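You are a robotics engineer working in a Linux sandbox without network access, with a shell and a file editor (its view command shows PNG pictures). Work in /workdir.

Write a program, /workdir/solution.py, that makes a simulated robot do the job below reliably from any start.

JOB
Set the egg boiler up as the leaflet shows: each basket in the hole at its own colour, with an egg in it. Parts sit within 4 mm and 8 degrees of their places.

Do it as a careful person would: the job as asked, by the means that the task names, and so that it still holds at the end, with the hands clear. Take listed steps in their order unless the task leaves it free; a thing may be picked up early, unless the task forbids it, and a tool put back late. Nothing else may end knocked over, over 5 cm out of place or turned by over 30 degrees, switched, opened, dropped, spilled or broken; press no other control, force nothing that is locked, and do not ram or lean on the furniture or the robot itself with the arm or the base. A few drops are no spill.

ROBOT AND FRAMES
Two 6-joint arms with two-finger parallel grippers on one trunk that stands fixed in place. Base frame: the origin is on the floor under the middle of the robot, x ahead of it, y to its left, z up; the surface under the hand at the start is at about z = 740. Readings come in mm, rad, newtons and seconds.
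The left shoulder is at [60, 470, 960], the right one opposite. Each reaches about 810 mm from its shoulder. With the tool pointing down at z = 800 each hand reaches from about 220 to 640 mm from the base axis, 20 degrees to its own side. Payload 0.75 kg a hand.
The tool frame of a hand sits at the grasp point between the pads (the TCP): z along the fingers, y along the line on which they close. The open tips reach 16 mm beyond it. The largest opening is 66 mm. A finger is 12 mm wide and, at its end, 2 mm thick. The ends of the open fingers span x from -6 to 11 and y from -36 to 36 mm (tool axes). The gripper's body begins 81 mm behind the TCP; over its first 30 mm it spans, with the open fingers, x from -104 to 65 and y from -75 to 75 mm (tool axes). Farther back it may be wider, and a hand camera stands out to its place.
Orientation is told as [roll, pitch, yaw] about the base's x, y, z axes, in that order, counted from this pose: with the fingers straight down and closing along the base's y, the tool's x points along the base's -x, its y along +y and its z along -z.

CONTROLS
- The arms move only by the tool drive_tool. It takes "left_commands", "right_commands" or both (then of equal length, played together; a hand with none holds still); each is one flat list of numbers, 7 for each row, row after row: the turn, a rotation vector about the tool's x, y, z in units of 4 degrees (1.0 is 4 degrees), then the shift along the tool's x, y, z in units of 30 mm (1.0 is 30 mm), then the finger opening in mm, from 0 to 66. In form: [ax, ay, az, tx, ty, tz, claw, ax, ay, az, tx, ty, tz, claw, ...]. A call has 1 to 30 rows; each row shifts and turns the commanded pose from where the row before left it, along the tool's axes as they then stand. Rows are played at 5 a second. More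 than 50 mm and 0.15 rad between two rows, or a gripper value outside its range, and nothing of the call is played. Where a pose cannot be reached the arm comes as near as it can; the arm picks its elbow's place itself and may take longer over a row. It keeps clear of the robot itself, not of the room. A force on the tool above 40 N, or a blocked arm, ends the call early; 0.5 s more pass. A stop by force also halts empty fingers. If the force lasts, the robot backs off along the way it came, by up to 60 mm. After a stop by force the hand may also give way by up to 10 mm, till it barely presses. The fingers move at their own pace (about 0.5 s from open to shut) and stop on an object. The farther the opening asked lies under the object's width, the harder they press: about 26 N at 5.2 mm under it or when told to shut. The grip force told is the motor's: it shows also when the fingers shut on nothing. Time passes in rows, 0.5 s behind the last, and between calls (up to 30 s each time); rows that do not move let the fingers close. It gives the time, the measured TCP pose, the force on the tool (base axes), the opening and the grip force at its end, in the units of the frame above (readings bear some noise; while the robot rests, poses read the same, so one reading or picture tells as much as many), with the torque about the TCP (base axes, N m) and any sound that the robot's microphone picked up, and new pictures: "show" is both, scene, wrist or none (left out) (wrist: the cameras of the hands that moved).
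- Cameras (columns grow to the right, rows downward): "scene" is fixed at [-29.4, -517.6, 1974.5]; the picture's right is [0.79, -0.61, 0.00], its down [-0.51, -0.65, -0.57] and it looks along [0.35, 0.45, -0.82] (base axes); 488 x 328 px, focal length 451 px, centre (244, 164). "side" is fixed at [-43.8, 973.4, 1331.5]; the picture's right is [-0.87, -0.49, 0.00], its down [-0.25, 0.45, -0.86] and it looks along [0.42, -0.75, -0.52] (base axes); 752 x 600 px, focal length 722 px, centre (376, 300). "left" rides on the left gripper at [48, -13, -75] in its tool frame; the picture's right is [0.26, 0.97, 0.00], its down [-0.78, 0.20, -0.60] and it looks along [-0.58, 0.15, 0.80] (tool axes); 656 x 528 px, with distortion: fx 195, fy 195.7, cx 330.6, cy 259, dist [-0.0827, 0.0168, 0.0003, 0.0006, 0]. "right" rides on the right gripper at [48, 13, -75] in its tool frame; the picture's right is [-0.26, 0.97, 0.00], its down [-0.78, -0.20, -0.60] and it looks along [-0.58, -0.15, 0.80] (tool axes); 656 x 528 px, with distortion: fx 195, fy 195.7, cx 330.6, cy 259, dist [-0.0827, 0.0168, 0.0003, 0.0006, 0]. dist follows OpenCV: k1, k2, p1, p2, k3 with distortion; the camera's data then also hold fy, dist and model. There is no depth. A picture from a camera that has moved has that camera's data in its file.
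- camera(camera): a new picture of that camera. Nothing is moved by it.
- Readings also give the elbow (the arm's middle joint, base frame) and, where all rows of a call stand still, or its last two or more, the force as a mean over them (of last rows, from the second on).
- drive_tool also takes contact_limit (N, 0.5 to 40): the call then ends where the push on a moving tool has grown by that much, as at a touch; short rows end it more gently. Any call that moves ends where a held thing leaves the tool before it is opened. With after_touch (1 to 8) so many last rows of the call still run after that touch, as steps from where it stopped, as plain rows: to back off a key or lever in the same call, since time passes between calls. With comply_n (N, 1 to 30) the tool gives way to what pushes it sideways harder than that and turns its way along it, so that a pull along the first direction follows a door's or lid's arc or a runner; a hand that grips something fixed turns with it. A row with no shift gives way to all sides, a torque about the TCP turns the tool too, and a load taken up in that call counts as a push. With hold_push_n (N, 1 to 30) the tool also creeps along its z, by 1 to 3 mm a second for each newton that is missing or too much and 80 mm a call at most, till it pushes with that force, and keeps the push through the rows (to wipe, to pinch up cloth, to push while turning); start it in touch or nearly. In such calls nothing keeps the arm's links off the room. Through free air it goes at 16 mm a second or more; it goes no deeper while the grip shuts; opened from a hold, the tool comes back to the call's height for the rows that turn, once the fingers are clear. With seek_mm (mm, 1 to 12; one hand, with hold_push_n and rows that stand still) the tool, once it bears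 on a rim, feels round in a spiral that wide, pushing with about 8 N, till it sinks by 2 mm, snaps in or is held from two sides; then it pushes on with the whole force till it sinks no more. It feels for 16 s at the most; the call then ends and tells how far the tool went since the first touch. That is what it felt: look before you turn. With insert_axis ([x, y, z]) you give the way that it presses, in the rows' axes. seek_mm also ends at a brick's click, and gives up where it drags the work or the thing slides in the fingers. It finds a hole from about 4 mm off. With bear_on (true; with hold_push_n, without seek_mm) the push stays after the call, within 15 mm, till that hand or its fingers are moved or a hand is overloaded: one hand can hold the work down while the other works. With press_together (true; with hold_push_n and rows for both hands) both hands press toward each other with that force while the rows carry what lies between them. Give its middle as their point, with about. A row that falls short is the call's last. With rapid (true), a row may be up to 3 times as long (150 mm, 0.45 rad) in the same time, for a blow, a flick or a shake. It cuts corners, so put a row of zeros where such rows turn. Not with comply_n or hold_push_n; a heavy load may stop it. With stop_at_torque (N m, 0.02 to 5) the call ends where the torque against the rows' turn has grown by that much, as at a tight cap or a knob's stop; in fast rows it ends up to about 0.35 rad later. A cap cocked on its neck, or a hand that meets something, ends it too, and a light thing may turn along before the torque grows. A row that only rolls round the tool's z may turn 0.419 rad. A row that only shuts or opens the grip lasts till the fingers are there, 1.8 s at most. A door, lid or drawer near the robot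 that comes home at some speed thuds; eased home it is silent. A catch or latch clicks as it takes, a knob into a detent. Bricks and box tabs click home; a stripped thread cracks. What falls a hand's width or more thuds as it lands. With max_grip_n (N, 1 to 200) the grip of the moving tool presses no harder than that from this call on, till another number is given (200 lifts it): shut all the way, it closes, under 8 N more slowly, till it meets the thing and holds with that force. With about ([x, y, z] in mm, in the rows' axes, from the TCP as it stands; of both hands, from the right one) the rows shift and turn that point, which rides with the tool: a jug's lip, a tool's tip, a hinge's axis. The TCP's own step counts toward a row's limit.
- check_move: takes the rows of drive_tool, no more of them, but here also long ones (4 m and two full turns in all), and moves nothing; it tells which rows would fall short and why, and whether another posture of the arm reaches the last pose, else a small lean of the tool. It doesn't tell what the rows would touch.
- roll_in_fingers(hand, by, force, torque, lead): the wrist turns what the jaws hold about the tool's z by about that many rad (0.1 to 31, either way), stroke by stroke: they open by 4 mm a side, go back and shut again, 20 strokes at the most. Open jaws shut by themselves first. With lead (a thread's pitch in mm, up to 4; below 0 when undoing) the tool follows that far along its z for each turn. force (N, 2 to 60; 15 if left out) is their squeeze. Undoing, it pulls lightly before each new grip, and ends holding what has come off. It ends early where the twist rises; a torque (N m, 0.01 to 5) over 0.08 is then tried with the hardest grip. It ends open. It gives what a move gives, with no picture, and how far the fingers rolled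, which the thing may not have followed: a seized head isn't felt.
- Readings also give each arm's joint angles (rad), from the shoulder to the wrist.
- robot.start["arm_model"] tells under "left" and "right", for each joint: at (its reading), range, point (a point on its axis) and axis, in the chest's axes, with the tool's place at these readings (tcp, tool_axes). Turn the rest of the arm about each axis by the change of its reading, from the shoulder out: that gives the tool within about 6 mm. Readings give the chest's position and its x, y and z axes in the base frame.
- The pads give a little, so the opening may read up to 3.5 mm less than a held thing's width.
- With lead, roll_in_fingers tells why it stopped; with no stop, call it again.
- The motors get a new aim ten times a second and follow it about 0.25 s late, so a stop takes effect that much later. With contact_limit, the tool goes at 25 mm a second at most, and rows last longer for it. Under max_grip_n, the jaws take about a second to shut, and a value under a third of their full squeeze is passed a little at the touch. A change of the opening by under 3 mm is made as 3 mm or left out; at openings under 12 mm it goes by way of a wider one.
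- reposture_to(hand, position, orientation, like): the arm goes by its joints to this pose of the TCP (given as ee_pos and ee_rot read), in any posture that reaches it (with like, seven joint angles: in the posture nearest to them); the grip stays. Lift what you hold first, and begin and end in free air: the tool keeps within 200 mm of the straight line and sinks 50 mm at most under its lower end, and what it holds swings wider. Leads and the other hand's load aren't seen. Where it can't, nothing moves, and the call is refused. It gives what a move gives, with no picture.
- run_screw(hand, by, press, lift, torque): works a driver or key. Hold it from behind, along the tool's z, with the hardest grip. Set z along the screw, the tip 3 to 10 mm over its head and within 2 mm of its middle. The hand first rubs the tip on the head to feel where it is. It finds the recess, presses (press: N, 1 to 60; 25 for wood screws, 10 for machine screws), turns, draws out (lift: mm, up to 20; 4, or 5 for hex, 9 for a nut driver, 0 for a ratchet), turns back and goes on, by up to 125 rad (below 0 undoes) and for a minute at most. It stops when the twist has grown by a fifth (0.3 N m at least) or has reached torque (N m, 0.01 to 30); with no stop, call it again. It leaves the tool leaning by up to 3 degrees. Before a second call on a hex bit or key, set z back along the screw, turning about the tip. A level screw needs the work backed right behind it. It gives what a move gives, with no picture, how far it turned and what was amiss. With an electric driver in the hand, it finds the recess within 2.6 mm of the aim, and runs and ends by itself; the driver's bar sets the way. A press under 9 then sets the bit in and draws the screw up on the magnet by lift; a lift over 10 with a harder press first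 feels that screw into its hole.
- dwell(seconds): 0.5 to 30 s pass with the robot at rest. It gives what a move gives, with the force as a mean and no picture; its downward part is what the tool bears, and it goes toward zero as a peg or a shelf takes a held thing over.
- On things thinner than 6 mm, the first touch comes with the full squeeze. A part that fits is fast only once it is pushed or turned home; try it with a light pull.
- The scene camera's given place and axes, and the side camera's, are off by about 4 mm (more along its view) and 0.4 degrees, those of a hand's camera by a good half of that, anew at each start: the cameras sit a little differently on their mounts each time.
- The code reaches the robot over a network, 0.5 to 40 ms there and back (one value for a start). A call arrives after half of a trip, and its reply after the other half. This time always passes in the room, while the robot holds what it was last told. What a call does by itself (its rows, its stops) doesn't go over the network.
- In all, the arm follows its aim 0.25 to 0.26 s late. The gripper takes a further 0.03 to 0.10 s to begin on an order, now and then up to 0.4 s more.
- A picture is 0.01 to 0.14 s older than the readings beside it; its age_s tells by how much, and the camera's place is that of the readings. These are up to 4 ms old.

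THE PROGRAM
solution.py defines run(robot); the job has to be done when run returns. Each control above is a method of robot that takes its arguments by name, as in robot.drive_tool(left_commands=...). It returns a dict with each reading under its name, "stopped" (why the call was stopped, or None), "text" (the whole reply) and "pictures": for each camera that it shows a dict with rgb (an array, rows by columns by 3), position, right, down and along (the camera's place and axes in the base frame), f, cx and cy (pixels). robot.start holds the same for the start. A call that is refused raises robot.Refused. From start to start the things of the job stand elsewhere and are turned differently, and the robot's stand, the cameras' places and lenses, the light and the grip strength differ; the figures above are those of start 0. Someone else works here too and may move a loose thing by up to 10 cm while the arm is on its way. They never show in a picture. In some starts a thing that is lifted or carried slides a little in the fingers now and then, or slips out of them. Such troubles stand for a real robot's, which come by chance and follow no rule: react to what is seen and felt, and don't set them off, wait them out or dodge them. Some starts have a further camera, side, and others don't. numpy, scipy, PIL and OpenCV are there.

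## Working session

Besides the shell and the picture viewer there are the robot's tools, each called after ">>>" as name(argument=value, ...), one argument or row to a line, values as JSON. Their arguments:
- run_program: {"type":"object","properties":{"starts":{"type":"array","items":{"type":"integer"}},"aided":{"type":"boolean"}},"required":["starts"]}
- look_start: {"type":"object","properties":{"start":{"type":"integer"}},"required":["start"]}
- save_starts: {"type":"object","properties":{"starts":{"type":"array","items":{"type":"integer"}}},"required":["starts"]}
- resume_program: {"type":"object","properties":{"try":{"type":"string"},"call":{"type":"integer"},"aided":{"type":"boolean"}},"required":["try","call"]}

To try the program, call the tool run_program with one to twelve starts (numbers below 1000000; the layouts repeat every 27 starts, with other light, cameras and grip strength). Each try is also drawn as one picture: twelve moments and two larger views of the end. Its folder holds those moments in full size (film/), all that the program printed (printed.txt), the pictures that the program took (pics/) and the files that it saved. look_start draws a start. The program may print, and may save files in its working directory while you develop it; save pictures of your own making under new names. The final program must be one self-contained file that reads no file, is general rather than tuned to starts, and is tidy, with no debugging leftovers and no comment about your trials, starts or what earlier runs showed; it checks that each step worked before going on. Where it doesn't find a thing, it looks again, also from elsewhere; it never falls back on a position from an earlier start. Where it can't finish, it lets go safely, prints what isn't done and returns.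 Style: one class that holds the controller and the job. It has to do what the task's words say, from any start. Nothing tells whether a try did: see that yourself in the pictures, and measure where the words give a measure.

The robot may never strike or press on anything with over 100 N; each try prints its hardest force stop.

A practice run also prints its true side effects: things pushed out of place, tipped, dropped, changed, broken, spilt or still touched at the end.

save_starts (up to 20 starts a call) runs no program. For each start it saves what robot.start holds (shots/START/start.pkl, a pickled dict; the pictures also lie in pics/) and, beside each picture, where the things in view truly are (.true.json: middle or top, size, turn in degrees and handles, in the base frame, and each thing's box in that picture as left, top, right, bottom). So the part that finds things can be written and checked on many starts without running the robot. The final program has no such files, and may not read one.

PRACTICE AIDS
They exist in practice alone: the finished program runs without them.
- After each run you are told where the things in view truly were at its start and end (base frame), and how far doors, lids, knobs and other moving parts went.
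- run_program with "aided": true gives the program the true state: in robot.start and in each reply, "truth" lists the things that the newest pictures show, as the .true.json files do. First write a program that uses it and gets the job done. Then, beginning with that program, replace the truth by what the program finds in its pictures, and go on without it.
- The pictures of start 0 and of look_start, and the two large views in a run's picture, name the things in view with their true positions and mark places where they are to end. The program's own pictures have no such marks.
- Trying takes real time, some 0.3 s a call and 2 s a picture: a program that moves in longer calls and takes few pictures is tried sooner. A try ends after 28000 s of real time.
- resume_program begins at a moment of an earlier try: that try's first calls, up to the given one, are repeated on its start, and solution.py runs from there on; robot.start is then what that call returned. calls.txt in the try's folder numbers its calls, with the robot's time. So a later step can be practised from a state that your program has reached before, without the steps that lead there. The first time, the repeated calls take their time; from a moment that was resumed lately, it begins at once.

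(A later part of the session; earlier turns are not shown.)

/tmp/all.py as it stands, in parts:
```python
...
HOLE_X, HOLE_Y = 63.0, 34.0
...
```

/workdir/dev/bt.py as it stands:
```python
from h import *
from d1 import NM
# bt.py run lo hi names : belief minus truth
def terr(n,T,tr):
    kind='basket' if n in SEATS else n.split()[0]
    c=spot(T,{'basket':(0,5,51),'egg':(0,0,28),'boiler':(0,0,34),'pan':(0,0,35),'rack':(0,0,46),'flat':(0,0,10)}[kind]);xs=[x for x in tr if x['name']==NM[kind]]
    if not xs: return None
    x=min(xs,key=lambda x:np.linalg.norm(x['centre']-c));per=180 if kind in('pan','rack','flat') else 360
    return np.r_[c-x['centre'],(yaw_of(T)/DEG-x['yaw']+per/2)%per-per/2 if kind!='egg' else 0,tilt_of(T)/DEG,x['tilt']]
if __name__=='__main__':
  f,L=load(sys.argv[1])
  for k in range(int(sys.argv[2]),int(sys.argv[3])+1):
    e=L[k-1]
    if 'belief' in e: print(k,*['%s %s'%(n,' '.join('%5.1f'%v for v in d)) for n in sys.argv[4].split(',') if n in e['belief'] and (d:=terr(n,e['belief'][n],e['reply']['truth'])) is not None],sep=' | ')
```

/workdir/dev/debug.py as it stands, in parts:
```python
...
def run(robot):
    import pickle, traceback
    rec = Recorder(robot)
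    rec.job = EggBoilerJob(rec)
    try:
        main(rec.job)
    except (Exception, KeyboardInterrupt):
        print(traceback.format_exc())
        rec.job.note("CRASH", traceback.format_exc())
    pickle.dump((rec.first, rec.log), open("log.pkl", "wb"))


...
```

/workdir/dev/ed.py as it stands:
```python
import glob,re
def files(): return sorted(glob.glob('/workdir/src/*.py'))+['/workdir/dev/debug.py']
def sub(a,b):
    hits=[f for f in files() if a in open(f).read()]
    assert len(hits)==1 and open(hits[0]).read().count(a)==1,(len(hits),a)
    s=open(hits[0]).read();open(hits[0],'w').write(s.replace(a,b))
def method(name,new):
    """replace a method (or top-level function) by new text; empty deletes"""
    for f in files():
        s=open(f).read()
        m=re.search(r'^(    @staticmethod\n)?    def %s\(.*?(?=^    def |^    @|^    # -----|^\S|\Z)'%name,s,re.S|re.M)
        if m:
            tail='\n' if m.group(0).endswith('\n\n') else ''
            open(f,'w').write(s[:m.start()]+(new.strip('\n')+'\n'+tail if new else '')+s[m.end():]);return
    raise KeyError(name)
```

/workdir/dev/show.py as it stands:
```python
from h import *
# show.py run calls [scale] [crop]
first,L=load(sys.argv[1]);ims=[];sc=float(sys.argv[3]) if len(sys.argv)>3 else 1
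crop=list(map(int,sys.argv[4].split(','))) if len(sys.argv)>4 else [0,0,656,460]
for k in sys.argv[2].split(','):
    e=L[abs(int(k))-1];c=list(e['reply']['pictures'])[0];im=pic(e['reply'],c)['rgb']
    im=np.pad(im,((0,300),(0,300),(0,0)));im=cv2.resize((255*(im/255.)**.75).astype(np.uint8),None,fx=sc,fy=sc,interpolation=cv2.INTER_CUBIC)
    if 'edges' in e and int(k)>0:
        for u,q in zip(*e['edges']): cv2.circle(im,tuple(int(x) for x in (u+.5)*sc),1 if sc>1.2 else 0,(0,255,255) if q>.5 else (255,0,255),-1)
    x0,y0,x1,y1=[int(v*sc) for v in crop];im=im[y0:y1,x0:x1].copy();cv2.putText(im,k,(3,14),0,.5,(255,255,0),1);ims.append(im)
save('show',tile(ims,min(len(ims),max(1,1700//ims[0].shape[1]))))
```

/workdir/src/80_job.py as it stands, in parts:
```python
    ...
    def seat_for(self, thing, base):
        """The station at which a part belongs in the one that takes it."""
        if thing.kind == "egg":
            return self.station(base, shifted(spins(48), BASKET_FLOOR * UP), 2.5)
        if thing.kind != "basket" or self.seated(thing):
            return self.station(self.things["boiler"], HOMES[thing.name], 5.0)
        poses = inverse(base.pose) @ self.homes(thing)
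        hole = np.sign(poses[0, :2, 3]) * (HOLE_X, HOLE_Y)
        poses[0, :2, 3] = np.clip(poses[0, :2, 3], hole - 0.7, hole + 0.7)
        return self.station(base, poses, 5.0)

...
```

>>> run_program(
  starts=[54,41,48,57,72,55],
  aided=true,
)

```text
start 54: the program ran to its end; ended at 1397 s after 1151 calls; force stops 0; side effects: none; picture: runs/010_start54/film.png
truly, at the start (base frame, mm): egg boiler middle [533.0, 196.0, 774.0], turned -82.0 degrees; water pan middle [528.0, 542.0, 775.0], turned -89.0 degrees; basket rack middle [354.0, 554.0, 786.0], turned -81.0 degrees; egg basket middle [348.0, 70.0, 791.0], turned 107.0 degrees; egg basket middle [319.0, -36.0, 791.0], turned -124.0 degrees; egg basket middle [347.0, 326.0, 791.0], turned 38.0 degrees; egg basket middle [373.0, -157.0, 791.0], turned 94.0 degrees; egg basket middle [344.0, 215.0, 791.0], turned 146.0 degrees; egg basket middle [433.0, -59.0, 791.0], turned -171.0 degrees; brown egg middle [517.0, -24.0, 772.0], turned -90.0 degrees; brown egg middle [517.0, -90.0, 772.0], turned -90.0 degrees; brown egg middle [506.0, -235.0, 768.0], turned 33.0 degrees; brown egg middle [583.0, -24.0, 772.0], turned -90.0 degrees; brown egg middle [583.0, -90.0, 772.0], turned -90.0 degrees; brown egg middle [722.0, -169.0, 768.0], turned 48.0 degrees; egg flat middle [550.0, -90.0, 749.0], turned -90.0 degrees
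truly, at the end (base frame, mm): egg boiler middle [533.0, 196.0, 774.0], turned -82.0 degrees; water pan middle [535.0, 195.0, 795.0], turned -82.0 degrees; basket rack middle [533.0, 196.0, 810.0], turned -81.0 degrees; egg basket middle [562.0, 265.0, 815.0], turned -83.0 degrees; egg basket middle [582.0, 137.0, 815.0], turned -100.0 degrees; egg basket middle [327.0, 74.0, 791.0], turned 15.0 degrees; egg basket middle [486.0, 254.0, 815.0], turned 97.0 degrees; egg basket middle [336.0, 208.0, 791.0], turned -106.0 degrees; egg basket middle [503.0, 129.0, 815.0], turned 97.0 degrees; brown egg middle [557.0, 264.0, 796.0], turned 11.0 degrees; brown egg middle [518.0, -88.0, 772.0], turned -91.0 degrees; brown egg middle [506.0, -235.0, 768.0], turned 33.0 degrees; brown egg middle [585.0, -23.0, 772.0], turned -91.0 degrees; brown egg middle [584.0, -89.0, 772.0], turned -91.0 degrees; brown egg middle [722.0, -169.0, 768.0], turned 48.0 degrees; leaflet middle [823.0, 124.0, 873.0], turned -93.0 degrees
Traceback (most recent call last):
  File "solution.py", line 1621, in run
    main(rec.job)
    ~~~~^^^^^^^^^
  File "solution.py", line 1629, in main
    job.run()
    ~~~~~~~^^
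  File "solution.py", line 1552, in run
    self.work()
    ~~~~~~~~~^^
  File "solution.py", line 1538, in work
    self.advance(*step)
    ~~~~~~~~~~~~^^^^^^^
  File "solution.py", line 1515, in advance
    return self.place(thing, route.stations[:1] if touch_up else route.stations)
           ~~~~~~~~~~^^^^^^^^^^^^^^^^^^^^^^^^^^^^^^^^^^^^^^^^^^^^^^^^^^^^^^^^^^^
  File "solution.py", line 1442, in place
    self.release(hand, target() @ thing.pose, station.gap)
    ~~~~~~~~~~~~^^^^^^^^^^^^^^^^^^^^^^^^^^^^^^^^^^^^^^^^^^
  File "solution.py", line 1419, in release
    self.withdraw(hand)
    ~~~~~~~~~~~~~^^^^^^
  File "solution.py", line 1384, in withdraw
    self.inch(hand, shifted(here, offset))
    ~~~~~~~~~^^^^^^^^^^^^^^^^^^^^^^^^^^^^^
  File "solution.py", line 1173, in inch
    self.glide(hand, [shifted(here, goal - spot(here, tip))])
    ~~~~~~~~~~^^^^^^^^^^^^^^^^^^^^^^^^^^^^^^^^^^^^^^^^^^^^^^^
  File "solution.py", line 1160, in glide
    self.follow(hand, paced(hand, postures, stride))
    ~~~~~~~~~~~^^^^^^^^^^^^^^^^^^^^^^^^^^^^^^^^^^^^^
  File "solution.py", line 1152, in follow
    self.play(hand, aims, **options)
    ~~~~~~~~~^^^^^^^^^^^^^^^^^^^^^^^
  File "solution.py", line 1134, in play
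    self.reading = self.robot.drive_tool(**commands, **options)
                   ~~~~~~~~~~~~~~~~~~~~~^^^^^^^^^^^^^^^^^^^^^^^
  File "solution.py", line 1598, in call
    if len(self.log) > 1150: raise KeyboardInterrupt
                             ^^^^^^^^^^^^^^^^^^^^^^^
KeyboardInterrupt

start 41: the program ran to its end; ended at 1367 s after 1151 calls; force stops 0; side effects: eb purple is still touched; picture: runs/010_start41/film.png
truly, at the start (base frame, mm): egg boiler middle [478.0, 307.0, 774.0], turned -90.0 degrees; water pan middle [579.0, 658.0, 775.0], turned 85.0 degrees; basket rack middle [336.0, 576.0, 786.0], turned -78.0 degrees; egg basket middle [298.0, 136.0, 791.0], turned -143.0 degrees; egg basket middle [335.0, -19.0, 791.0], turned -60.0 degrees; egg basket middle [297.0, 386.0, 791.0], turned -116.0 degrees; egg basket middle [324.0, -146.0, 791.0], turned 113.0 degrees; egg basket middle [294.0, 252.0, 791.0], turned 13.0 degrees; egg basket middle [377.0, 107.0, 791.0], turned 0.0 degrees; brown egg middle [467.0, 76.0, 772.0], turned -90.0 degrees; brown egg middle [467.0, 10.0, 772.0], turned -90.0 degrees; brown egg middle [500.0, -173.0, 768.0], turned -45.0 degrees; brown egg middle [600.0, 83.0, 768.0], turned 103.0 degrees; brown egg middle [533.0, 10.0, 772.0], turned -90.0 degrees; brown egg middle [637.0, -31.0, 768.0], turned 38.0 degrees; egg flat middle [500.0, 10.0, 749.0], turned -90.0 degrees
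truly, at the end (base frame, mm): egg boiler middle [478.0, 307.0, 774.0], turned -90.0 degrees; water pan middle [480.0, 307.0, 795.0], turned 90.0 degrees; basket rack middle [480.0, 306.0, 810.0], turned -91.0 degrees; egg basket middle [519.0, 369.0, 815.0], turned -90.0 degrees; egg basket middle [518.0, 244.0, 815.0], turned -89.0 degrees; egg basket middle [285.0, 112.0, 791.0], turned 44.0 degrees; egg basket middle [442.0, 369.0, 815.0], turned 90.0 degrees; egg basket middle [305.0, 225.0, 791.0], turned -16.0 degrees; egg basket middle [426.0, 249.0, 949.0], turned 40.0 degrees; brown egg middle [515.0, 369.0, 796.0], turned 19.0 degrees; brown egg middle [466.0, 12.0, 772.0], turned -90.0 degrees; brown egg middle [500.0, -173.0, 768.0], turned -45.0 degrees; brown egg middle [433.0, 244.0, 931.0], turned -80.0 degrees; brown egg middle [447.0, 369.0, 796.0], turned 67.0 degrees; brown egg middle [637.0, -31.0, 768.0], turned 38.0 degrees; egg flat middle [499.0, 12.0, 749.0], turned -90.0 degrees
Traceback (most recent call last):
  File "solution.py", line 1621, in run
    main(rec.job)
    ~~~~^^^^^^^^^
  File "solution.py", line 1629, in main
    job.run()
    ~~~~~~~^^
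  File "solution.py", line 1552, in run
    self.work()
    ~~~~~~~~~^^
  File "solution.py", line 1533, in work
    self.seek(thing)
    ~~~~~~~~~^^^^^^^
  File "solution.py", line 1048, in seek
    self.inspect(thing)
    ~~~~~~~~~~~~^^^^^^^
  File "solution.py", line 1065, in inspect
    views = self.circle(spot(thing.pose, thing.shape.corners.mean(0)), 70 if thing.kind == "egg" else 130)
  File "solution.py", line 1060, in circle
    views = self.peek(point, distance, views)
  File "solution.py", line 1016, in peek
    return [*earlier, self.look(hand, sought)]
                      ~~~~~~~~~^^^^^^^^^^^^^^
  File "solution.py", line 999, in look
    return self.absorb(name, self.robot.camera(camera=name)["pictures"][name], sought)
                             ~~~~~~~~~~~~~~~~~^^^^^^^^^^^^^
  File "solution.py", line 1598, in call
    if len(self.log) > 1150: raise KeyboardInterrupt
                             ^^^^^^^^^^^^^^^^^^^^^^^
KeyboardInterrupt

start 48: the program ran to its end; ended at 1299 s after 995 calls; force stops 0; side effects: none; picture: runs/010_start48/film.png
truly, at the start (base frame, mm): egg boiler middle [475.0, 67.0, 774.0], turned -93.0 degrees; water pan middle [561.0, 480.0, 775.0], turned 121.0 degrees; basket rack middle [325.0, 391.0, 786.0], turned -93.0 degrees; egg basket middle [277.0, 1.0, 791.0], turned 4.0 degrees; egg basket middle [358.0, -248.0, 791.0], turned -64.0 degrees; egg basket middle [302.0, 164.0, 791.0], turned 93.0 degrees; egg basket middle [406.0, -386.0, 791.0], turned 93.0 degrees; egg basket middle [293.0, 83.0, 791.0], turned -104.0 degrees; egg basket middle [328.0, -139.0, 791.0], turned -58.0 degrees; brown egg middle [454.0, -127.0, 772.0], turned -90.0 degrees; brown egg middle [454.0,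 -193.0, 772.0], turned -90.0 degrees; brown egg middle [454.0, -259.0, 772.0], turned -90.0 degrees; brown egg middle [520.0, -128.0, 772.0], turned -90.0 degrees; brown egg middle [602.0, -216.0, 768.0], turned 157.0 degrees; brown egg middle [558.0, -401.0, 768.0], turned -171.0 degrees; egg flat middle [487.0, -193.0, 749.0], turned -90.0 degrees
truly, at the end (base frame, mm): egg boiler middle [475.0, 67.0, 774.0], turned -93.0 degrees; water pan middle [475.0, 66.0, 795.0], turned 87.0 degrees; basket rack middle [475.0, 68.0, 810.0], turned 87.0 degrees; egg basket middle [516.0, 130.0, 815.0], turned -91.0 degrees; egg basket middle [347.0, 389.0, 791.0], turned 105.0 degrees; egg basket middle [511.0, 4.0, 815.0], turned -91.0 degrees; egg basket middle [440.0, 133.0, 815.0], turned 87.0 degrees; egg basket middle [298.0, 183.0, 791.0], turned -104.0 degrees; egg basket middle [432.0, 8.0, 815.0], turned 86.0 degrees; brown egg middle [511.0, 130.0, 796.0], turned 135.0 degrees; brown egg middle [445.0, 131.0, 796.0], turned 73.0 degrees; brown egg middle [436.0, 7.0, 796.0], turned -68.0 degrees; brown egg middle [506.0, 3.0, 796.0], turned -124.0 degrees; brown egg middle [602.0, -216.0, 768.0], turned 157.0 degrees; brown egg middle [558.0, -401.0, 768.0], turned -171.0 degrees
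Not done: yellow is not in its place in rack.
Not done: white is not in its place in rack.
Not done: egg 4 is not in its place in yellow.
Not done: egg 5 is not in its place in white.

start 57: the program ran to its end; ended at 1467 s after 1151 calls; force stops 0; side effects: eb egg1 is still touched; picture: runs/010_start57/film.png
truly, at the start (base frame, mm): egg boiler middle [531.0, 234.0, 774.0], turned -100.0 degrees; water pan middle [674.0, 534.0, 775.0], turned -174.0 degrees; basket rack middle [416.0, 531.0, 786.0], turned -68.0 degrees; egg basket middle [333.0, 95.0, 791.0], turned 82.0 degrees; egg basket middle [366.0, -134.0, 791.0], turned -103.0 degrees; egg basket middle [350.0, 285.0, 791.0], turned 15.0 degrees; egg basket middle [333.0, -221.0, 791.0], turned -41.0 degrees; egg basket middle [327.0, 182.0, 791.0], turned -74.0 degrees; egg basket middle [399.0, -23.0, 791.0], turned -152.0 degrees; brown egg middle [515.0, 7.0, 772.0], turned -86.0 degrees; brown egg middle [477.0, -77.0, 768.0], turned 90.0 degrees; brown egg middle [468.0, -234.0, 768.0], turned 165.0 degrees; brown egg middle [605.0, 68.0, 763.0], turned -149.0 degrees; brown egg middle [630.0, -62.0, 768.0], turned 83.0 degrees; brown egg middle [566.0, -205.0, 768.0], turned -174.0 degrees; egg flat middle [553.0, -56.0, 749.0], turned -86.0 degrees
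truly, at the end (base frame, mm): egg boiler middle [531.0, 234.0, 774.0], turned -100.0 degrees; water pan middle [531.0, 233.0, 795.0], turned 80.0 degrees; basket rack middle [532.0, 234.0, 810.0], turned 81.0 degrees; egg basket middle [580.0, 289.0, 815.0], turned -100.0 degrees; egg basket middle [560.0, 163.0, 815.0], turned -115.0 degrees; egg basket middle [306.0, 60.0, 791.0], turned 2.0 degrees; egg basket middle [503.0, 303.0, 815.0], turned 81.0 degrees; egg basket middle [320.0, 179.0, 791.0], turned -150.0 degrees; egg basket middle [484.0, 177.0, 815.0], turned 80.0 degrees; brown egg middle [517.0, 8.0, 772.0], turned -86.0 degrees; brown egg middle [477.0, -77.0, 768.0], turned 90.0 degrees; brown egg middle [468.0, -234.0, 768.0], turned 165.0 degrees; brown egg middle [605.0, 68.0, 763.0], turned -149.0 degrees; brown egg middle [630.0, -62.0, 768.0], turned 82.0 degrees; brown egg middle [566.0, -205.0, 768.0], turned -174.0 degrees; egg flat middle [553.0, -56.0, 749.0], turned -87.0 degrees
Traceback (most recent call last):
  File "solution.py", line 1621, in run
    main(rec.job)
    ~~~~^^^^^^^^^
  File "solution.py", line 1629, in main
    job.run()
    ~~~~~~~^^
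  File "solution.py", line 1552, in run
    self.work()
    ~~~~~~~~~^^
  File "solution.py", line 1538, in work
    self.advance(*step)
    ~~~~~~~~~~~~^^^^^^^
  File "solution.py", line 1514, in advance
    self.lift(thing)
    ~~~~~~~~~^^^^^^^
  File "solution.py", line 1425, in lift
    self.withdraw(thing.holder)
    ~~~~~~~~~~~~~^^^^^^^^^^^^^^
  File "solution.py", line 1384, in withdraw
    self.inch(hand, shifted(here, offset))
    ~~~~~~~~~^^^^^^^^^^^^^^^^^^^^^^^^^^^^^
  File "solution.py", line 1173, in inch
    self.glide(hand, [shifted(here, goal - spot(here, tip))])
    ~~~~~~~~~~^^^^^^^^^^^^^^^^^^^^^^^^^^^^^^^^^^^^^^^^^^^^^^^
  File "solution.py", line 1160, in glide
    self.follow(hand, paced(hand, postures, stride))
    ~~~~~~~~~~~^^^^^^^^^^^^^^^^^^^^^^^^^^^^^^^^^^^^^
  File "solution.py", line 1152, in follow
    self.play(hand, aims, **options)
    ~~~~~~~~~^^^^^^^^^^^^^^^^^^^^^^^
  File "solution.py", line 1134, in play
    self.reading = self.robot.drive_tool(**commands, **options)
                   ~~~~~~~~~~~~~~~~~~~~~^^^^^^^^^^^^^^^^^^^^^^^
  File "solution.py", line 1598, in call
    if len(self.log) > 1150: raise KeyboardInterrupt
                             ^^^^^^^^^^^^^^^^^^^^^^^
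KeyboardInterrupt

start 72: the program ran to its end; ended at 1527 s after 1151 calls; force stops 0; side effects: none; picture: runs/010_start72/film.png
truly, at the start (base frame, mm): egg boiler middle [543.0, 299.0, 774.0], turned -95.0 degrees; water pan middle [645.0, 636.0, 775.0], turned -90.0 degrees; basket rack middle [373.0, 647.0, 786.0], turned 86.0 degrees; egg basket middle [357.0, 182.0, 791.0], turned -110.0 degrees; egg basket middle [355.0, 0.0, 791.0], turned 111.0 degrees; egg basket middle [329.0, 449.0, 791.0], turned 43.0 degrees; egg basket middle [398.0, -177.0, 791.0], turned 42.0 degrees; egg basket middle [326.0, 335.0, 791.0], turned -61.0 degrees; egg basket middle [368.0, 93.0, 791.0], turned -77.0 degrees; brown egg middle [442.0, 95.0, 761.0], turned 62.0 degrees; brown egg middle [430.0, -12.0, 761.0], turned 85.0 degrees; brown egg middle [442.0, -127.0, 761.0], turned 99.0 degrees; brown egg middle [615.0, 119.0, 768.0], turned 10.0 degrees; brown egg middle [579.0, -23.0, 772.0], turned -89.0 degrees; brown egg middle [664.0, -49.0, 768.0], turned 20.0 degrees; egg flat middle [546.0, -24.0, 749.0], turned -89.0 degrees
truly, at the end (base frame, mm): egg boiler middle [543.0, 299.0, 774.0], turned -95.0 degrees; water pan middle [543.0, 298.0, 795.0], turned -95.0 degrees; basket rack middle [542.0, 300.0, 810.0], turned 85.0 degrees; egg basket middle [586.0, 359.0, 815.0], turned -95.0 degrees; egg basket middle [305.0, 203.0, 791.0], turned 180.0 degrees; egg basket middle [575.0, 233.0, 815.0], turned -100.0 degrees; egg basket middle [510.0, 367.0, 815.0], turned 83.0 degrees; egg basket middle [282.0, 70.0, 791.0], turned 59.0 degrees; egg basket middle [499.0, 240.0, 815.0], turned 84.0 degrees; brown egg middle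 [581.0, 359.0, 796.0], turned -88.0 degrees; brown egg middle [570.0, 234.0, 796.0], turned -73.0 degrees; brown egg middle [442.0, -127.0, 761.0], turned 99.0 degrees; brown egg middle [514.0, 366.0, 796.0], turned -151.0 degrees; brown egg middle [579.0, -23.0, 772.0], turned -89.0 degrees; brown egg middle [664.0, -49.0, 768.0], turned 20.0 degrees; egg flat middle [546.0, -24.0, 749.0], turned -89.0 degrees
Traceback (most recent call last):
  File "solution.py", line 1621, in run
    main(rec.job)
    ~~~~^^^^^^^^^
  File "solution.py", line 1629, in main
    job.run()
    ~~~~~~~^^
  File "solution.py", line 1552, in run
    self.work()
    ~~~~~~~~~^^
  File "solution.py", line 1538, in work
    self.advance(*step)
    ~~~~~~~~~~~~^^^^^^^
  File "solution.py", line 1512, in advance
    self.seize(thing, route)
    ~~~~~~~~~~^^^^^^^^^^^^^^
  File "solution.py", line 1391, in seize
    if self.approach(hand, lambda: thing.pose @ route.grasp, thing) > 5:
       ~~~~~~~~~~~~~^^^^^^^^^^^^^^^^^^^^^^^^^^^^^^^^^^^^^^^^^^^^^^^
  File "solution.py", line 1373, in approach
    pictured = check()
  File "solution.py", line 1345, in check
    self.watch(hand, watched)
    ~~~~~~~~~~^^^^^^^^^^^^^^^
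  File "solution.py", line 1323, in watch
    self.look(hand)
    ~~~~~~~~~^^^^^^
  File "solution.py", line 999, in look
    return self.absorb(name, self.robot.camera(camera=name)["pictures"][name], sought)
                             ~~~~~~~~~~~~~~~~~^^^^^^^^^^^^^
  File "solution.py", line 1598, in call
    if len(self.log) > 1150: raise KeyboardInterrupt
                             ^^^^^^^^^^^^^^^^^^^^^^^
KeyboardInterrupt

start 55: the program ran to its end; ended at 1498 s after 1151 calls; force stops 0; side effects: none; picture: runs/010_start55/film.png
truly, at the start (base frame, mm): egg boiler middle [497.0, 160.0, 774.0], turned 87.0 degrees; water pan middle [514.0, 473.0, 775.0], turned -97.0 degrees; basket rack middle [318.0, 446.0, 786.0], turned -82.0 degrees; egg basket middle [277.0, -111.0, 791.0], turned -169.0 degrees; egg basket middle [366.0, -161.0, 791.0], turned 140.0 degrees; egg basket middle [322.0, 243.0, 791.0], turned -67.0 degrees; egg basket middle [334.0, -277.0, 791.0], turned -40.0 degrees; egg basket middle [335.0, 138.0, 791.0], turned -72.0 degrees; egg basket middle [279.0, 50.0, 791.0], turned -11.0 degrees; brown egg middle [467.0, -74.0, 772.0], turned -90.0 degrees; brown egg middle [467.0, -140.0, 772.0], turned -90.0 degrees; brown egg middle [437.0, -297.0, 768.0], turned -7.0 degrees; brown egg middle [618.0, -92.0, 768.0], turned -160.0 degrees; brown egg middle [533.0, -140.0, 772.0], turned -90.0 degrees; brown egg middle [632.0, -236.0, 768.0], turned 161.0 degrees; egg flat middle [500.0, -140.0, 749.0], turned -90.0 degrees
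truly, at the end (base frame, mm): egg boiler middle [497.0, 160.0, 774.0], turned 87.0 degrees; water pan middle [498.0, 159.0, 795.0], turned -93.0 degrees; basket rack middle [498.0, 159.0, 810.0], turned 85.0 degrees; egg basket middle [455.0, 100.0, 815.0], turned 87.0 degrees; egg basket middle [463.0, 224.0, 815.0], turned 90.0 degrees; egg basket middle [405.0, 571.0, 766.0], turned -9.0 degrees; egg basket middle [532.0, 92.0, 815.0], turned -94.0 degrees; egg basket middle [308.0, 129.0, 791.0], turned 134.0 degrees; egg basket middle [279.0, 50.0, 791.0], turned -11.0 degrees; brown egg middle [467.0, -74.0, 772.0], turned -90.0 degrees; brown egg middle [467.0, -140.0, 772.0], turned -90.0 degrees; brown egg middle [437.0, -297.0, 768.0], turned -7.0 degrees; brown egg middle [618.0, -92.0, 768.0], turned -160.0 degrees; brown egg middle [533.0, -140.0, 772.0], turned -90.0 degrees; brown egg middle [632.0, -236.0, 768.0], turned 161.0 degrees; egg flat middle [500.0, -140.0, 749.0], turned -90.0 degrees
Traceback (most recent call last):
  File "solution.py", line 1621, in run
    main(rec.job)
    ~~~~^^^^^^^^^
  File "solution.py", line 1629, in main
    job.run()
    ~~~~~~~^^
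  File "solution.py", line 1552, in run
    self.work()
    ~~~~~~~~~^^
  File "solution.py", line 1538, in work
    self.advance(*step)
    ~~~~~~~~~~~~^^^^^^^
  File "solution.py", line 1512, in advance
    self.seize(thing, route)
    ~~~~~~~~~~^^^^^^^^^^^^^^
  File "solution.py", line 1391, in seize
    if self.approach(hand, lambda: thing.pose @ route.grasp, thing) > 5:
       ~~~~~~~~~~~~~^^^^^^^^^^^^^^^^^^^^^^^^^^^^^^^^^^^^^^^^^^^^^^^
  File "solution.py", line 1373, in approach
    pictured = check()
  File "solution.py", line 1345, in check
    self.watch(hand, watched)
    ~~~~~~~~~~^^^^^^^^^^^^^^^
  File "solution.py", line 1323, in watch
    self.look(hand)
    ~~~~~~~~~^^^^^^
  File "solution.py", line 999, in look
    return self.absorb(name, self.robot.camera(camera=name)["pictures"][name], sought)
                             ~~~~~~~~~~~~~~~~~^^^^^^^^^^^^^
  File "solution.py", line 1598, in call
    if len(self.log) > 1150: raise KeyboardInterrupt
                             ^^^^^^^^^^^^^^^^^^^^^^^
KeyboardInterrupt
```

```bash
cd /workdir && sed -i 's/        print(traceback.format_exc())/        print(traceback.format_exc()[-200:])/' dev/debug.py && grep -v -E "\] (hop|look|guess|found) " runs/010_start48/notes.txt | cut -c1-170 | head -90
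```

```text
[19 48] route pan boiler left 0.56 3 [422.6  18.3   0.7  33.8]
[31 92] bottom [-0.5 -1.7 -0.7] -0.70 [-0.5 -0.5 -0.6] [0.1, -1.3, 1.1]
[32 94] width 2.90 32.80 [-1.2 -1.3 -0.7  0.5  0.  -0. ]
[38 99] place 0.48 boiler [ 0.  0. 20.]
[47 110] bottom [-0.  -4.  22.4] 8.17 [ 2.1  3.6 -4.1] [-1.7, -0.2, 13.8]
[47 110] SETBACK it does not go in
[51 116] route pan boiler left 0.57 3 [ 1.1 69.4  0.7  1.2]
[51 116] place 0.52 boiler [ 0.  0. 20.]
[55 121] slid pan 0.49 0.56 0.17 0.25 [-7.3  0.  -3.2 -0.1 -4.   0.1]
[55 121] SETBACK the place has changed
[59 126] route pan boiler left 0.57 3 [  6.3 101.6   3.7   0.4]
[59 126] place 1.24 boiler [ 0.  0. 20.]
[72 138] slid pan 0.55 0.62 0.14 0.21 [ 0.4  2.5 -1.9 -2.5 -0.3 -0.3]
[72 138] bottom [-2.6  0.2  0.3] 0.40 [ 1.3 -1.  -0.5] [-0.3, 1.3, -0.2]
[79 144] released pan [475.9  64.7 759.4] [0.3 0.2 0.9 0.2] 0.64
[79 144] route rack pan left 0.47 12 [358.   22.6   0.3   0.3]
[89 157] bottom [-0.4 -0.4 -0.8] -0.92 [ 1.7 -0.4  0.5] [-0.3, -0.2, 2.2]
[90 159] width 11.50 32.60 [ 0.5  0.4 -0.8 -0.4  0.5 -0.2]
[96 164] place 0.32 boiler [ 0.  0. 24.]
[114 185] bottom [-0.4 -0.5  1.3] 7.96 [-0.6  0.7 -9.5] [0.0, 2.2, 11.7]
[121 192] released rack [473.9  64.2 763.5] [1.1 0.3 0.1 0.1] 0.58
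[121 192] route red rack left 0.50 12 [269.2  24.1   0.1  97.3]
[132 208] bottom [-0.4  0.1  0.6] 0.64 [ 1.6  0.8 -2. ] [-0.6, -1.5, 2.1]
[133 210] width 10.80 33.10 [ 0.3  0.1  0.7  0.2  0.1 -1.5]
[134 210] slid red 0.68 0.74 0.30 0.38 [-2.4 -0.7  1.1  0.6 -0.5  0. ]
[139 215] place 0.31 rack [-63.7  34.6  -0.3]
[142 225] slid red 0.74 0.78 0.37 0.44 [-0.1  0.6 -1.7 -0.5 -0.6  0.1]
[153 235] bottom [-1.9  1.  -0.7] -0.67 [ 1.   1.2 -0.7] [-6.7, 3.5, -0.1]
[160 242] released red [509.5 126.6 762.5] [1.6 0.3 0.5 4. ] 0.73
[160 242] route yellow rack right 5.55 12 [352.1  24.3   0.3  29.6]
[171 260] bottom [0.4 0.5 0.8] -0.40 [0.  0.3 0.4] [0.5, -0.2, 2.0]
[172 261] width 10.80 32.60 [ 0.3  0.6  0.8  0.5 -0.1  0.9]
[173 261] slid yellow 0.76 0.80 0.40 0.50 [-0.3 -1.1 -3.8  1.2 -0.8 -0.1]
[178 267] place 5.40 None [300. -20. 740.]
[191 283] slid yellow 0.70 0.76 0.39 0.57 [-0.  -1.   1.2  0.5  0.2 -0. ]
[191 283] bottom [-0.4  1.8  0.8] 8.52 [ 0.7 -3.1 -7.7] [-1.3, -0.6, 15.4]
[198 289] released yellow [300.5 -17.9 740.2] [223.1  23.6   0.3 131.4] 0.76
[198 289] route yellow rack left 2.83 22 [223.1  23.6   0.3 131.4]
[210 307] bottom [-0.2  0.6 -0.6] -0.47 [ 0.1  1.4 -2.9] [0.9, -2.1, 1.7]
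[211 309] width 20.90 32.70 [ 0.4 -0.6 -0.6  0.9  0.  -1.3]
[217 314] place 1.81 rack [-62.3  34.7  -0.4]
[228 331] slid yellow 0.71 0.76 0.49 0.56 [-0.  -0.6  0.1  0.4  0.1  0. ]
[231 334] bottom [ 1.2  0.3 24.8] 8.91 [-1.4  2.3 -7.1] [4.2, -3.1, 13.3]
[231 334] SETBACK it does not go in
[235 341] route yellow rack left 2.46 12 [ 62.7 121.    0.8   0.6]
[235 341] place 1.84 rack [-62.3  33.9  -0.4]
[248 355] bottom [ 1.7 -1.1 25.1] 12.10 [-2.9  2.3 -8.3] [0.7, 0.3, 14.6]
[248 355] SETBACK it does not go in
[252 361] route yellow rack left 2.25 12 [ 60.9 123.4   1.    0.3]
[252 361] place 2.67 rack [-62.3  33.7  -0.5]
[265 375] bottom [ 2.6 -1.8 26.7] 13.20 [-1.1  4.6 -9.6] [4.4, -3.6, 14.8]
[265 375] SETBACK it does not go in
[269 382] route yellow rack left 2.83 12 [ 59.6 120.9   0.6   0.9]
[269 382] place 2.35 rack [-62.3  34.7  -0.4]
[281 395] bottom [ 1.8 -0.1 25.6] 7.62 [ 0.7  4.4 -5. ] [-2.4, 2.2, 9.7]
[281 395] SETBACK it does not go in
[285 401] route yellow rack left 2.36 12 [ 61.5 122.7   0.7   0.3]
[285 401] place 2.19 rack [-62.3  34.7  -0.5]
[298 415] bottom [ 1.3 -1.7 25.1] 11.63 [ 0.   3.8 -8.1] [-1.1, 0.9, 10.2]
[298 415] SETBACK it does not go in
[302 422] route yellow rack left 2.15 12 [ 60.5 122.1   0.6   0.1]
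[302 422] place 2.11 rack [-62.3  33.3  -0.5]
[315 435] bottom [ 2.4 -1.1 25.4] 11.30 [-0.5  2.7 -9.3] [3.6, -1.8, 14.3]
[315 435] SETBACK it does not go in
[319 442] route yellow rack left 2.75 12 [ 57.4 120.9   0.7   0.7]
[319 442] place 2.94 rack [-62.3  33.3  -0.5]
[332 456] bottom [ 2.5  0.3 26.8] 12.53 [-1.1  2.8 -8.8] [-1.5, 0.8, 11.8]
[332 456] SETBACK it does not go in
[336 462] route yellow rack left 2.07 12 [ 60.9 121.1   0.8   0.3]
[336 462] place 2.64 rack [-62.3  33.3  -0.5]
[348 475] bottom [ 0.7 -2.  27. ] 8.21 [ 0.6  3.  -4.9] [-3.0, 2.2, 8.8]
[348 475] SETBACK it does not go in
[352 482] place 0.53 None [350. 390. 740.]
[355 490] slid yellow 0.70 0.76 0.25 0.38 [-2.1  3.2  2.1 -1.3 -0.4 -0.4]
[363 497] bottom [ 2.3 -0.9  0.8] -1.97 [0.6 1.6 2. ] [0.7, 0.2, 1.7]
[370 504] released yellow [351.1 388.2 739.8] [360.5  23.4   0.4 162.2] 0.82
[370 504] route green rack left 2.26 12 [256.6  24.8   0.2 173.5]
[380 515] bottom [-0.2  0.1  0.2] -0.28 [ 0.7  2.4 -0.7] [1.2, -1.3, 1.5]
[381 517] width 11.20 32.70 [ 0.3 -0.2  0.1 -0.8  0.4 -0.9]
[387 522] place 1.23 rack [62.3 33.3 -0.5]
[402 541] bottom [ 0.7  0.1 -0.6] -0.41 [ 1.   4.2 -5.2] [0.0, 0.1, 2.1]
[409 548] released green [505.9  -0.1 762.2] [1.9 0.4 0.9 1. ] 0.75
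[409 548] route blue rack right 1.85 12 [520.1  24.7   0.9   3.4]
[420 565] bottom [ 1.1 -0.1 -0.1] 0.14 [ 0.6  0.2 -0.5] [-0.2, 0.4, 1.6]
[421 566] width 11.20 33.30 [-0.1  1.1  0.   0.5  0.4  1.2]
[427 572] place 1.29 rack [-63.7 -34.7  -0.5]
[439 588] bottom [ 0.3 -1.6  0.9] -2.10 [-2.  -1.1 -4.6] [0.8, 1.2, 0.7]
[446 595] released blue [443.1 130.3 762.7] [2.1 0.  0.4 0. ] 0.83
[446 595] route white rack left 1.60 12 [151.2  23.    0.4 170.1]
[459 614] bottom [ 0.3  0.7 -1.2] -1.37 [-0.1  3.  -1.9] [0.7, -0.1, 1.0]
```

```bash
cd /workdir/dev && python3 - <<'E'
from ed import *
sub('hole = np.sign(poses[0, :2, 3]) * (HOLE_X, HOLE_Y)','hole = np.round(poses[0, :2, 3] / (HOLE_X, HOLE_Y)) * (HOLE_X, HOLE_Y)')
E
cat > sum.py <<'E'
import sys,re
# compact story of a run's notes: sum.py RUN starts [skip names]
skip=sys.argv[3].split(',') if len(sys.argv)>3 else []
for st in sys.argv[2].split(','):
    out=[];cur=None
    for l in open('/workdir/runs/%s_start%s/notes.txt'%(sys.argv[1],st)):
        m=re.match(r'\[(\d+) (\d+)\] (\S+) ?(.*)',l)
        if not m: continue
        k,t,w,r=m.groups();r=r.replace('egg ','e');nums=[float(x) for x in re.findall(r'-?\d+\.\d*',r)]
        if w=='route':
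            a=r.split();cur=a[0]
            if cur not in skip: out.append('\n %s %s>%s %s%s c%.0f'%(k,a[0],a[1][:3],a[2][0].upper(),a[4],float(a[3])))
        elif w in('seek',): out.append('SEEK@%s(%s)'%(k,r))
        elif cur in skip: continue
        elif w=='place': out.append('P' if 'None' not in r else 'T')
        elif w=='bottom':
            if max(map(abs,nums[:3]))>2.5 or nums[3]>7: out.append('b@%s(%.0f,%.0f,%.0f|%.0f)'%(k,*nums[:4]))
        elif w=='slid':
            if max(map(abs,nums[4:7]))>4: out.append('slid@%s(%.0f,%.0f,%.0f)'%(k,*nums[4:7]))
        elif w=='released':
            if nums[3]<20: out.append('ok(%.1f,%.0f)'%(nums[3],nums[6]))
        elif w in('SETBACK','STOP','CRASH','REFUSED','SOUND'): out.append('%s@%s(%s)'%(w[:4],k,r[:40]))
        elif w=='inspect': out.append('insp@%s(%s)'%(k,r.split()[0]))
        elif w=='review': out.append('rev(%s)'%r)
    print('==',st,'calls',k,'t',t,*out)
E
python3 sum.py 010 48,54,41,57,72,55 yellow,white
```

```text
== 48 calls 994 t 1293 
 19 pan>boi L3 c1 P b@47(-0,-4,22|8) SETB@47(it does not go in) 
 51 pan>boi L3 c1 P slid@55(-7,0,-3) SETB@55(the place has changed) 
 59 pan>boi L3 c1 P b@72(-3,0,0|0) ok(0.3,0) 
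 79 rack>pan L12 c0 P b@114(-0,-0,1|8) ok(1.1,0) 
 121 red>rac L12 c0 P ok(1.6,4) 
 370 green>rac L12 c2 P ok(1.9,1) 
 409 blue>rac R12 c2 P ok(2.1,0) 
 631 blue>rac L12 c0 P ok(1.3,1) 
 656 purple>rac R12 c0 P ok(0.7,4) 
 696 e2>red R43 c7 T 
 730 e2>red L43 c4 P ok(0.7,0) 
 770 e6>gre R43 c7 T b@806(-0,0,0|8) 
 813 e6>gre L43 c4 P ok(1.2,0) 
 856 e1>blu R43 c7 T 
 892 e1>blu L43 c4 P ok(0.8,0) 
 934 e3>pur R43 c5 P SETB@955(the place has changed) 
 955 e3>pur L43 c4 P b@973(3,0,-3|-0) ok(2.3,0) rev(e1 1.53 72.27 0.71) rev(e2 1.57 74.88 0.68) rev(e3 2.57 50.21 0.65) rev(e4 12.74 37.01 0.65) rev(e5 2.57 5.78 0.85) rev(e6 4.39 55.52 0.68) SEEK@987(e4 False 32.78 0.15) insp@994(e4)
== 54 calls 1151 t 1398 
 19 pan>boi L3 c1 P ok(1.7,1) 
 58 rack>pan L12 c0 P ok(0.4,0) 
 97 red>rac L12 c0 P ok(1.3,1) 
 488 green>rac L12 c2 P b@519(1,-5,22|13) SETB@519(it does not go in) SEEK@523(yellow False 59.91 0.24) 
 531 green>rac L12 c2 P b@547(1,1,21|9) SETB@547(it does not go in) SEEK@551(yellow False 48.34 0.26) 
 559 green>rac L12 c2 P b@575(-0,-3,21|8) SETB@575(it does not go in) 
 579 green>rac L12 c3 P b@595(2,-1,21|9) SETB@595(it does not go in) SEEK@599(yellow False 52.37 0.25) 
 607 green>rac L12 c3 P b@621(1,-1,21|8) SETB@621(it does not go in) 
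 625 green>rac L12 c3 P b@639(4,6,23|13) SETB@639(it does not go in) SEEK@643(yellow False 26.78 0.27) 
 651 green>rac L12 c4 P slid@654(2,2,5) b@665(1,-2,21|7) SETB@665(it does not go in) SEEK@669(yellow False 47.83 0.28) 
 677 green>rac L12 c4 T 
 698 green>rac L12 c4 P slid@718(-2,1,19) SETB@718(the place has changed) T 
 741 blue>rac L12 c2 b@753(-3,2,-3|-6) P ok(0.7,1) SEEK@863(blue False 47.80 0.23) 
 973 blue>rac L12 c0 P ok(0.5,0) 
 998 purple>rac R12 c3 b@1009(-1,-1,-3|-4) T 
 1034 purple>rac L12 c1 P ok(1.0,0) 
 1072 e5>red L43 c7 b@1085(0,2,-4|-4) T 
 1111 e5>red L43 c3 P CRAS@1151(Traceback (most recent call last):  File)
== 41 calls 1151 t 1367 
 19 pan>boi L3 c1 P b@55(1,0,-1|7) ok(1.1,0) 
 62 rack>pan L12 c0 P ok(1.4,0) 
 104 red>rac L12 c0 P ok(2.2,1) 
 467 green>rac L12 c1 P b@497(0,1,21|10) SETB@497(it does not go in) SEEK@501(yellow False 33.41 0.27) 
 509 green>rac L12 c2 P slid@512(1,0,8) slid@514(3,-3,-6) b@523(1,1,20|8) SETB@523(it does not go in) 
 527 green>rac L12 c2 P b@541(2,1,22|11) SETB@541(it does not go in) 
 545 green>rac L12 c2 P b@558(1,0,23|9) SETB@558(it does not go in) 
 562 green>rac L12 c2 P b@575(0,0,22|9) SETB@575(it does not go in) SEEK@579(yellow False 35.86 0.34) 
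 587 green>rac L12 c1 P slid@590(0,-1,6) slid@594(2,-3,-6) b@601(1,1,23|10) SETB@601(it does not go in) 
 605 green>rac L12 c2 P b@618(1,1,23|11) SETB@618(it does not go in) 
 622 green>rac L12 c2 P b@635(1,-0,22|9) SETB@635(it does not go in) 
 639 green>rac L12 c2 P b@653(2,2,22|11) SETB@653(it does not go in) T slid@660(-0,-0,12) 
 675 blue>rac L12 c1 P ok(3.3,1) 
 712 red>rac L12 c0 P ok(2.0,0) 
 925 blue>rac L12 c0 P ok(0.7,1) 
 949 purple>rac L12 c0 P ok(2.2,0) 
 985 e1>red L43 c4 P ok(2.6,0) 
 1030 red>rac L12 c0 P ok(1.3,0) 
 1056 e6>blu L43 c5 P SETB@1095(e6 does not show as expected) SEEK@1099(e6 False 24.37 0.61) insp@1106(e6) 
 1106 e5>pur L43 c4 P SETB@1150(e5 does not show as expected) SEEK@1150(purple False 51.57 0.19) CRAS@1151(Traceback (most recent call last):  File)
== 57 calls 1151 t 1467 
 19 pan>boi L3 c1 slid@37(2,-0,9) P ok(0.8,0) 
 58 rack>pan L12 c0 P ok(0.9,0) 
 97 red>rac L12 c0 P ok(1.1,2) SEEK@210(red False 47.47 0.22) 
 467 green>rac L12 c2 P slid@486(-1,-1,10) slid@500(-0,-2,-7) b@500(1,0,21|12) SETB@500(it does not go in) SEEK@504(yellow False 23.07 0.32) slid@505(1,0,5) 
 512 green>rac L12 c4 P slid@515(0,1,7) b@529(3,-2,14|10) SETB@529(it does not go in) SEEK@533(yellow False 54.47 0.21) 
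 541 green>rac L12 c3 P b@558(3,-0,17|12) SETB@558(it does not go in) SEEK@562(yellow False 51.24 0.22) 
 570 green>rac L12 c4 P b@587(1,-3,14|12) SETB@587(it does not go in) SEEK@591(yellow False 54.30 0.19) 
 599 green>rac L12 c4 P slid@602(1,2,12) b@616(3,-1,13|10) SETB@616(it does not go in) SEEK@620(yellow False 40.71 0.19) 
 628 green>rac L12 c4 P b@647(4,1,14|8) SETB@647(it does not go in) 
 651 green>rac L12 c4 P b@665(2,-3,15|8) SETB@665(it does not go in) SEEK@669(yellow False 54.68 0.21) 
 677 green>rac L12 c5 P b@694(4,-1,14|7) SETB@694(it does not go in) 
 698 green>rac L12 c5 P slid@714(-0,-1,-8) b@714(4,-0,20|13) SETB@714(it does not go in) T 
 736 blue>rac L12 c3 P ok(0.2,2) SEEK@888(blue False 43.09 0.19) 
 915 blue>rac L12 c0 P ok(1.5,1) SEEK@1072(blue False 45.64 0.25) 
 1100 purple>rac L22 c2 P ok(1.8,0) 
 1138 e5>red L43 c5 CRAS@1151(Traceback (most recent call last):  File)
== 72 calls 1151 t 1527 
 19 pan>boi L3 c1 slid@32(6,5,4) P b@52(2,3,-1|-1) ok(1.7,0) 
 59 rack>pan L12 c0 P b@94(2,-1,0|7) ok(1.1,0) 
 101 red>rac L12 c0 P ok(0.6,2) SEEK@175(red False 20.39 0.28) 
 339 green>rac L12 c1 P b@369(-1,-4,-1|1) ok(1.4,4) 
 376 blue>rac R12 c3 T 
 412 blue>rac L12 c0 P ok(2.7,0) 
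 642 blue>rac L12 c0 P ok(1.0,1) 
 666 purple>rac L12 c0 P ok(0.8,1) insp@708(e3) 
 708 e3>red L43 c10 SETB@715(e3 does not show as expected) SEEK@719(e3 False 42.70 0.59) insp@725(e3) 
 725 e3>red L43 c9 T 
 762 e3>red L43 c3 P ok(2.5,0) 
 803 red>rac L12 c1 P ok(1.2,0) 
 828 green>rac L12 c1 P b@846(-1,-1,-3|-3) ok(1.7,0) insp@860(e1) 
 860 e1>gre R43 c8 T 
 897 e1>gre L43 c3 SETB@900(e1 does not show as expected) SEEK@904(e1 False 30.05 0.02) insp@927(e1) 
 927 e1>gre R43 c9 T 
 963 e1>gre L43 c3 P ok(1.8,0) 
 1004 e5>blu L43 c10 SETB@1016(e5 does not show as expected) SEEK@1020(e5 False 42.87 0.62) insp@1026(e5) 
 1026 e5>blu L43 c10 T 
 1061 e5>blu L43 c4 P b@1097(0,-0,0|7) SETB@1104(e5 does not show as expected) SEEK@1108(e5 False 28.03 0.54) insp@1115(e5) 
 1115 purple>rac L12 c0 P ok(1.0,1) insp@1147(e4) 
 1147 e4>pur R43 c8 CRAS@1151(Traceback (most recent call last):  File)
== 55 calls 1151 t 1498 
 19 pan>boi L3 c1 P b@51(1,3,-1|1) ok(0.7,1) 
 58 rack>pan L12 c0 SETB@60(rack does not show as expected) SEEK@60(rack False 253.42 0.13) 
 76 rack>pan L12 c0 P b@111(1,-0,1|8) ok(0.6,0) 
 118 red>rac R12 c2 P ok(1.4,2) 
 486 green>rac L12 c2 slid@498(-1,-1,4) P b@517(4,-2,19|12) SETB@517(it does not go in) SEEK@521(yellow False 45.26 0.23) 
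 529 green>rac L12 c2 P b@544(3,-1,18|12) SETB@544(it does not go in) SEEK@548(yellow False 48.33 0.23) 
 556 green>rac L12 c2 P b@571(2,-1,18|10) SETB@571(it does not go in) SEEK@575(yellow False 46.15 0.23) 
 583 green>rac L12 c2 P slid@590(-1,-1,6) b@600(2,-1,18|12) SETB@600(it does not go in) SEEK@604(yellow False 47.13 0.21) 
 612 green>rac L12 c2 P b@627(2,-1,19|11) SETB@627(it does not go in) SEEK@631(yellow False 42.01 0.21) 
 639 green>rac L12 c2 P b@654(2,-0,19|12) SETB@654(it does not go in) SEEK@658(yellow False 41.99 0.23) SOUN@660(heard thud) STOP@660(clock: 859.8left_ee_pos: [396.3, 406.7, ) SETB@660(stopped in row 10 (left hand): the held ) SEEK@660(green True 70.68 0.72) 
 718 blue>rac R12 c4 T 
 753 blue>rac L22 c2 P ok(2.1,0) SEEK@1086(purple False 28.55 0.18) SEEK@1092(e3 False 7.21 0.27) SEEK@1099(white False 31.88 0.26) 
 1107 red>rac L12 c0 P ok(0.3,0) SEEK@1133(e2 False 0.00 0.00) insp@1140(e2) SEEK@1140(white False 0.00 0.00) 
 1148 purple>rac L22 c1 CRAS@1151(Traceback (most recent call last):  File)
```

```bash
cd /workdir/dev && export OMP_NUM_THREADS=1 OPENBLAS_NUM_THREADS=1 && cat slip.py hist.py && python3 show.py 010_start41 1138,1142,1144,1150 1.25 130,100,530,460; grep -E "^\[(113[0-9]|114[0-9]|1150) " ../runs/010_start41/notes.txt | cut -c1-150
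```

```text
from h import *
from d1 import NM
from bt import terr
# true centre of the load in the tool frame: changes while held; and belief error
for run in sys.argv[1].split(','):
    f,L=load(run);prev=None;out=[]
    for k,e in enumerate(L[:int(sys.argv[2])]):
        if e['call']!='camera' or 'belief' not in e: continue
        h=e['args']['camera'];n=h in HANDS and e['before']['arms'][h]['load']
        if not n: prev=None;continue
        kind='basket' if n in SEATS else n.split()[0];xs=[x for x in e['reply']['truth'] if x['name']==NM[kind]]
        if not xs: continue
        c=spot(e['belief'][n],(0,0,40));x=min(xs,key=lambda x:np.linalg.norm(x['centre']-c));p=spot(inverse(e['tools'][h]),x['centre'])
        if prev is not None and np.abs(p-prev).max()>2.2: out.append('%d %s %s t%d err %s'%(k+1,n,np.round(p-prev),x['tilt'],np.round(terr(n,e['belief'][n],xs)[:4])))
        prev=p
    print(run,*out,sep='\n  ')
from h import *
# history of true changes
first,L=load(sys.argv[1]);lo,hi=(int(sys.argv[2]),int(sys.argv[3])) if len(sys.argv)>2 else (0,9999);seen=set()
for k,r in enumerate([first]+[e.get('reply',{}) for e in L]):
    out=[]
    for t in r.get('truth',[]):
        key=(t['name'],*t['centre'],t['yaw'],t['tilt'])
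        if key not in seen and t['name'] in ('egg boiler','water pan','basket rack','egg basket','brown egg','egg flat') and (t['foot_top_z'][0]<775 or len(sys.argv)>4): out.append('%s(%d,%d) z%.1f y%d t%d'%(t['name'].split()[1],*t['centre'][:2],t['foot_top_z'][0],t['yaw'],t['tilt']))
        seen.add(key)
    if out and lo<=k<=hi: print(k,*out)
[1130 1340] look left boil:108/0.77 pan:46/0.67 rack:83/0.71 red:28/0.82 yell:15/0.83 gree:6/0.61 purp:16/0.72 egg1:12/0.66 egg2:18/0.81 egg5:28/0.79 
[1132 1342] look left boil:70/0.82 pan:47/0.69 rack:96/0.68 red:20/0.82 yell:22/0.80 purp:25/0.66 egg1:12/0.67 egg2:6/0.67 egg5:28/0.73 flat:132/0.72 
[1134 1344] look left boil:59/0.84 pan:41/0.58 rack:105/0.66 red:7/0.78 yell:24/0.80 purp:31/0.75 egg1:12/0.66 egg5:29/0.78 flat:84/0.74 whit:59/0.71
[1135 1346] hop l z786 err [-0.2 -0.   0.9] [-0.7  1.1  0.3] trim [ 2.1  0.1 -0.5]
[1136 1347] hop l z780 err [-1.  -1.5 -0.6] [-0.5  1.6  0.4] trim [ 2.6 -0.  -1.4]
[1137 1347] look left boil:48/0.85 pan:28/0.57 rack:99/0.67 red:6/0.81 yell:22/0.78 purp:31/0.81 egg1:4/0.43 egg5:29/0.71 flat:70/0.74 whit:46/0.67
[1138 1348] hop l z773 err [-0.8 -0.9  0.2] [-0.4  1.4 -0.5] trim [ 3.5  1.1 -0.8]
[1139 1349] hop l z768 err [0.5 0.3 1.4] [ 0.   1.1 -0.3] trim [ 3.5  1.3 -0.9]
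[1140 1350] hop l z766 err [ 0.1 -0.2  2.1] [-0.2  1.2 -0.3] trim [ 2.9  0.8 -2.3]
[1141 1351] hop l z766 err [ 0.5 -0.7  2.1] [-0.3  1.1 -0.3] trim [ 2.9  1.1 -4.4]
[1142 1352] hop l z766 err [ 0.7 -1.4  0.7] [-0.5  1.1 -0.1] trim [ 2.5  1.6 -6.5]
[1143 1352] look left boil:39/0.85 pan:23/0.60 rack:99/0.68 red:8/0.79 yell:22/0.79 purp:41/0.64 egg5:29/0.71 flat:56/0.74 whit:26/0.63
[1143 1352] bottom [-1.1 -0.9 -0.2] 0.75 [ 2.5  1.6 -6.5] [-2.3, 1.4, 12.2]
[1145 1358] look left boil:38/0.85 pan:23/0.60 rack:103/0.66 red:8/0.79 yell:23/0.84 purp:45/0.66 egg5:30/0.70 flat:56/0.74 whit:25/0.63
[1146 1359] hop l z795 err [-0.5  1.9 -4.5] [0.2 0.4 0.1] trim [ 1.3  2.9 -5.8]
[1147 1360] hop l z801 err [-2.6  2.8 -5.3] [ 0.1  1.3 -0.3] trim [ 2.   1.4 -1.1]
[1148 1362] hop l z813 err [-0.2  1.2 -0.5] [-0.3  1.   0.1] trim [ 4.2 -0.1  4.2]
[1150 1364] look left boil:111/0.70 pan:46/0.69 rack:130/0.56 red:29/0.82 yell:21/0.57 gree:28/0.63 purp:51/0.19 egg1:17/0.71 egg2:29/0.83 egg4:14/0.5
[1150 1364] SETBACK egg 5 does not show as expected
[1150 1364] seek purple False 51.57 0.19Traceback (most recent call last):
  File "/workdir/dev/show.py", line 6, in <module>
    e=L[abs(int(k))-1];c=list(e['reply']['pictures'])[0];im=pic(e['reply'],c)['rgb']
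                         ~~~~~~~~~~~~~~~~~~~~~~~~~~~~^^^
IndexError: list index out of range
```

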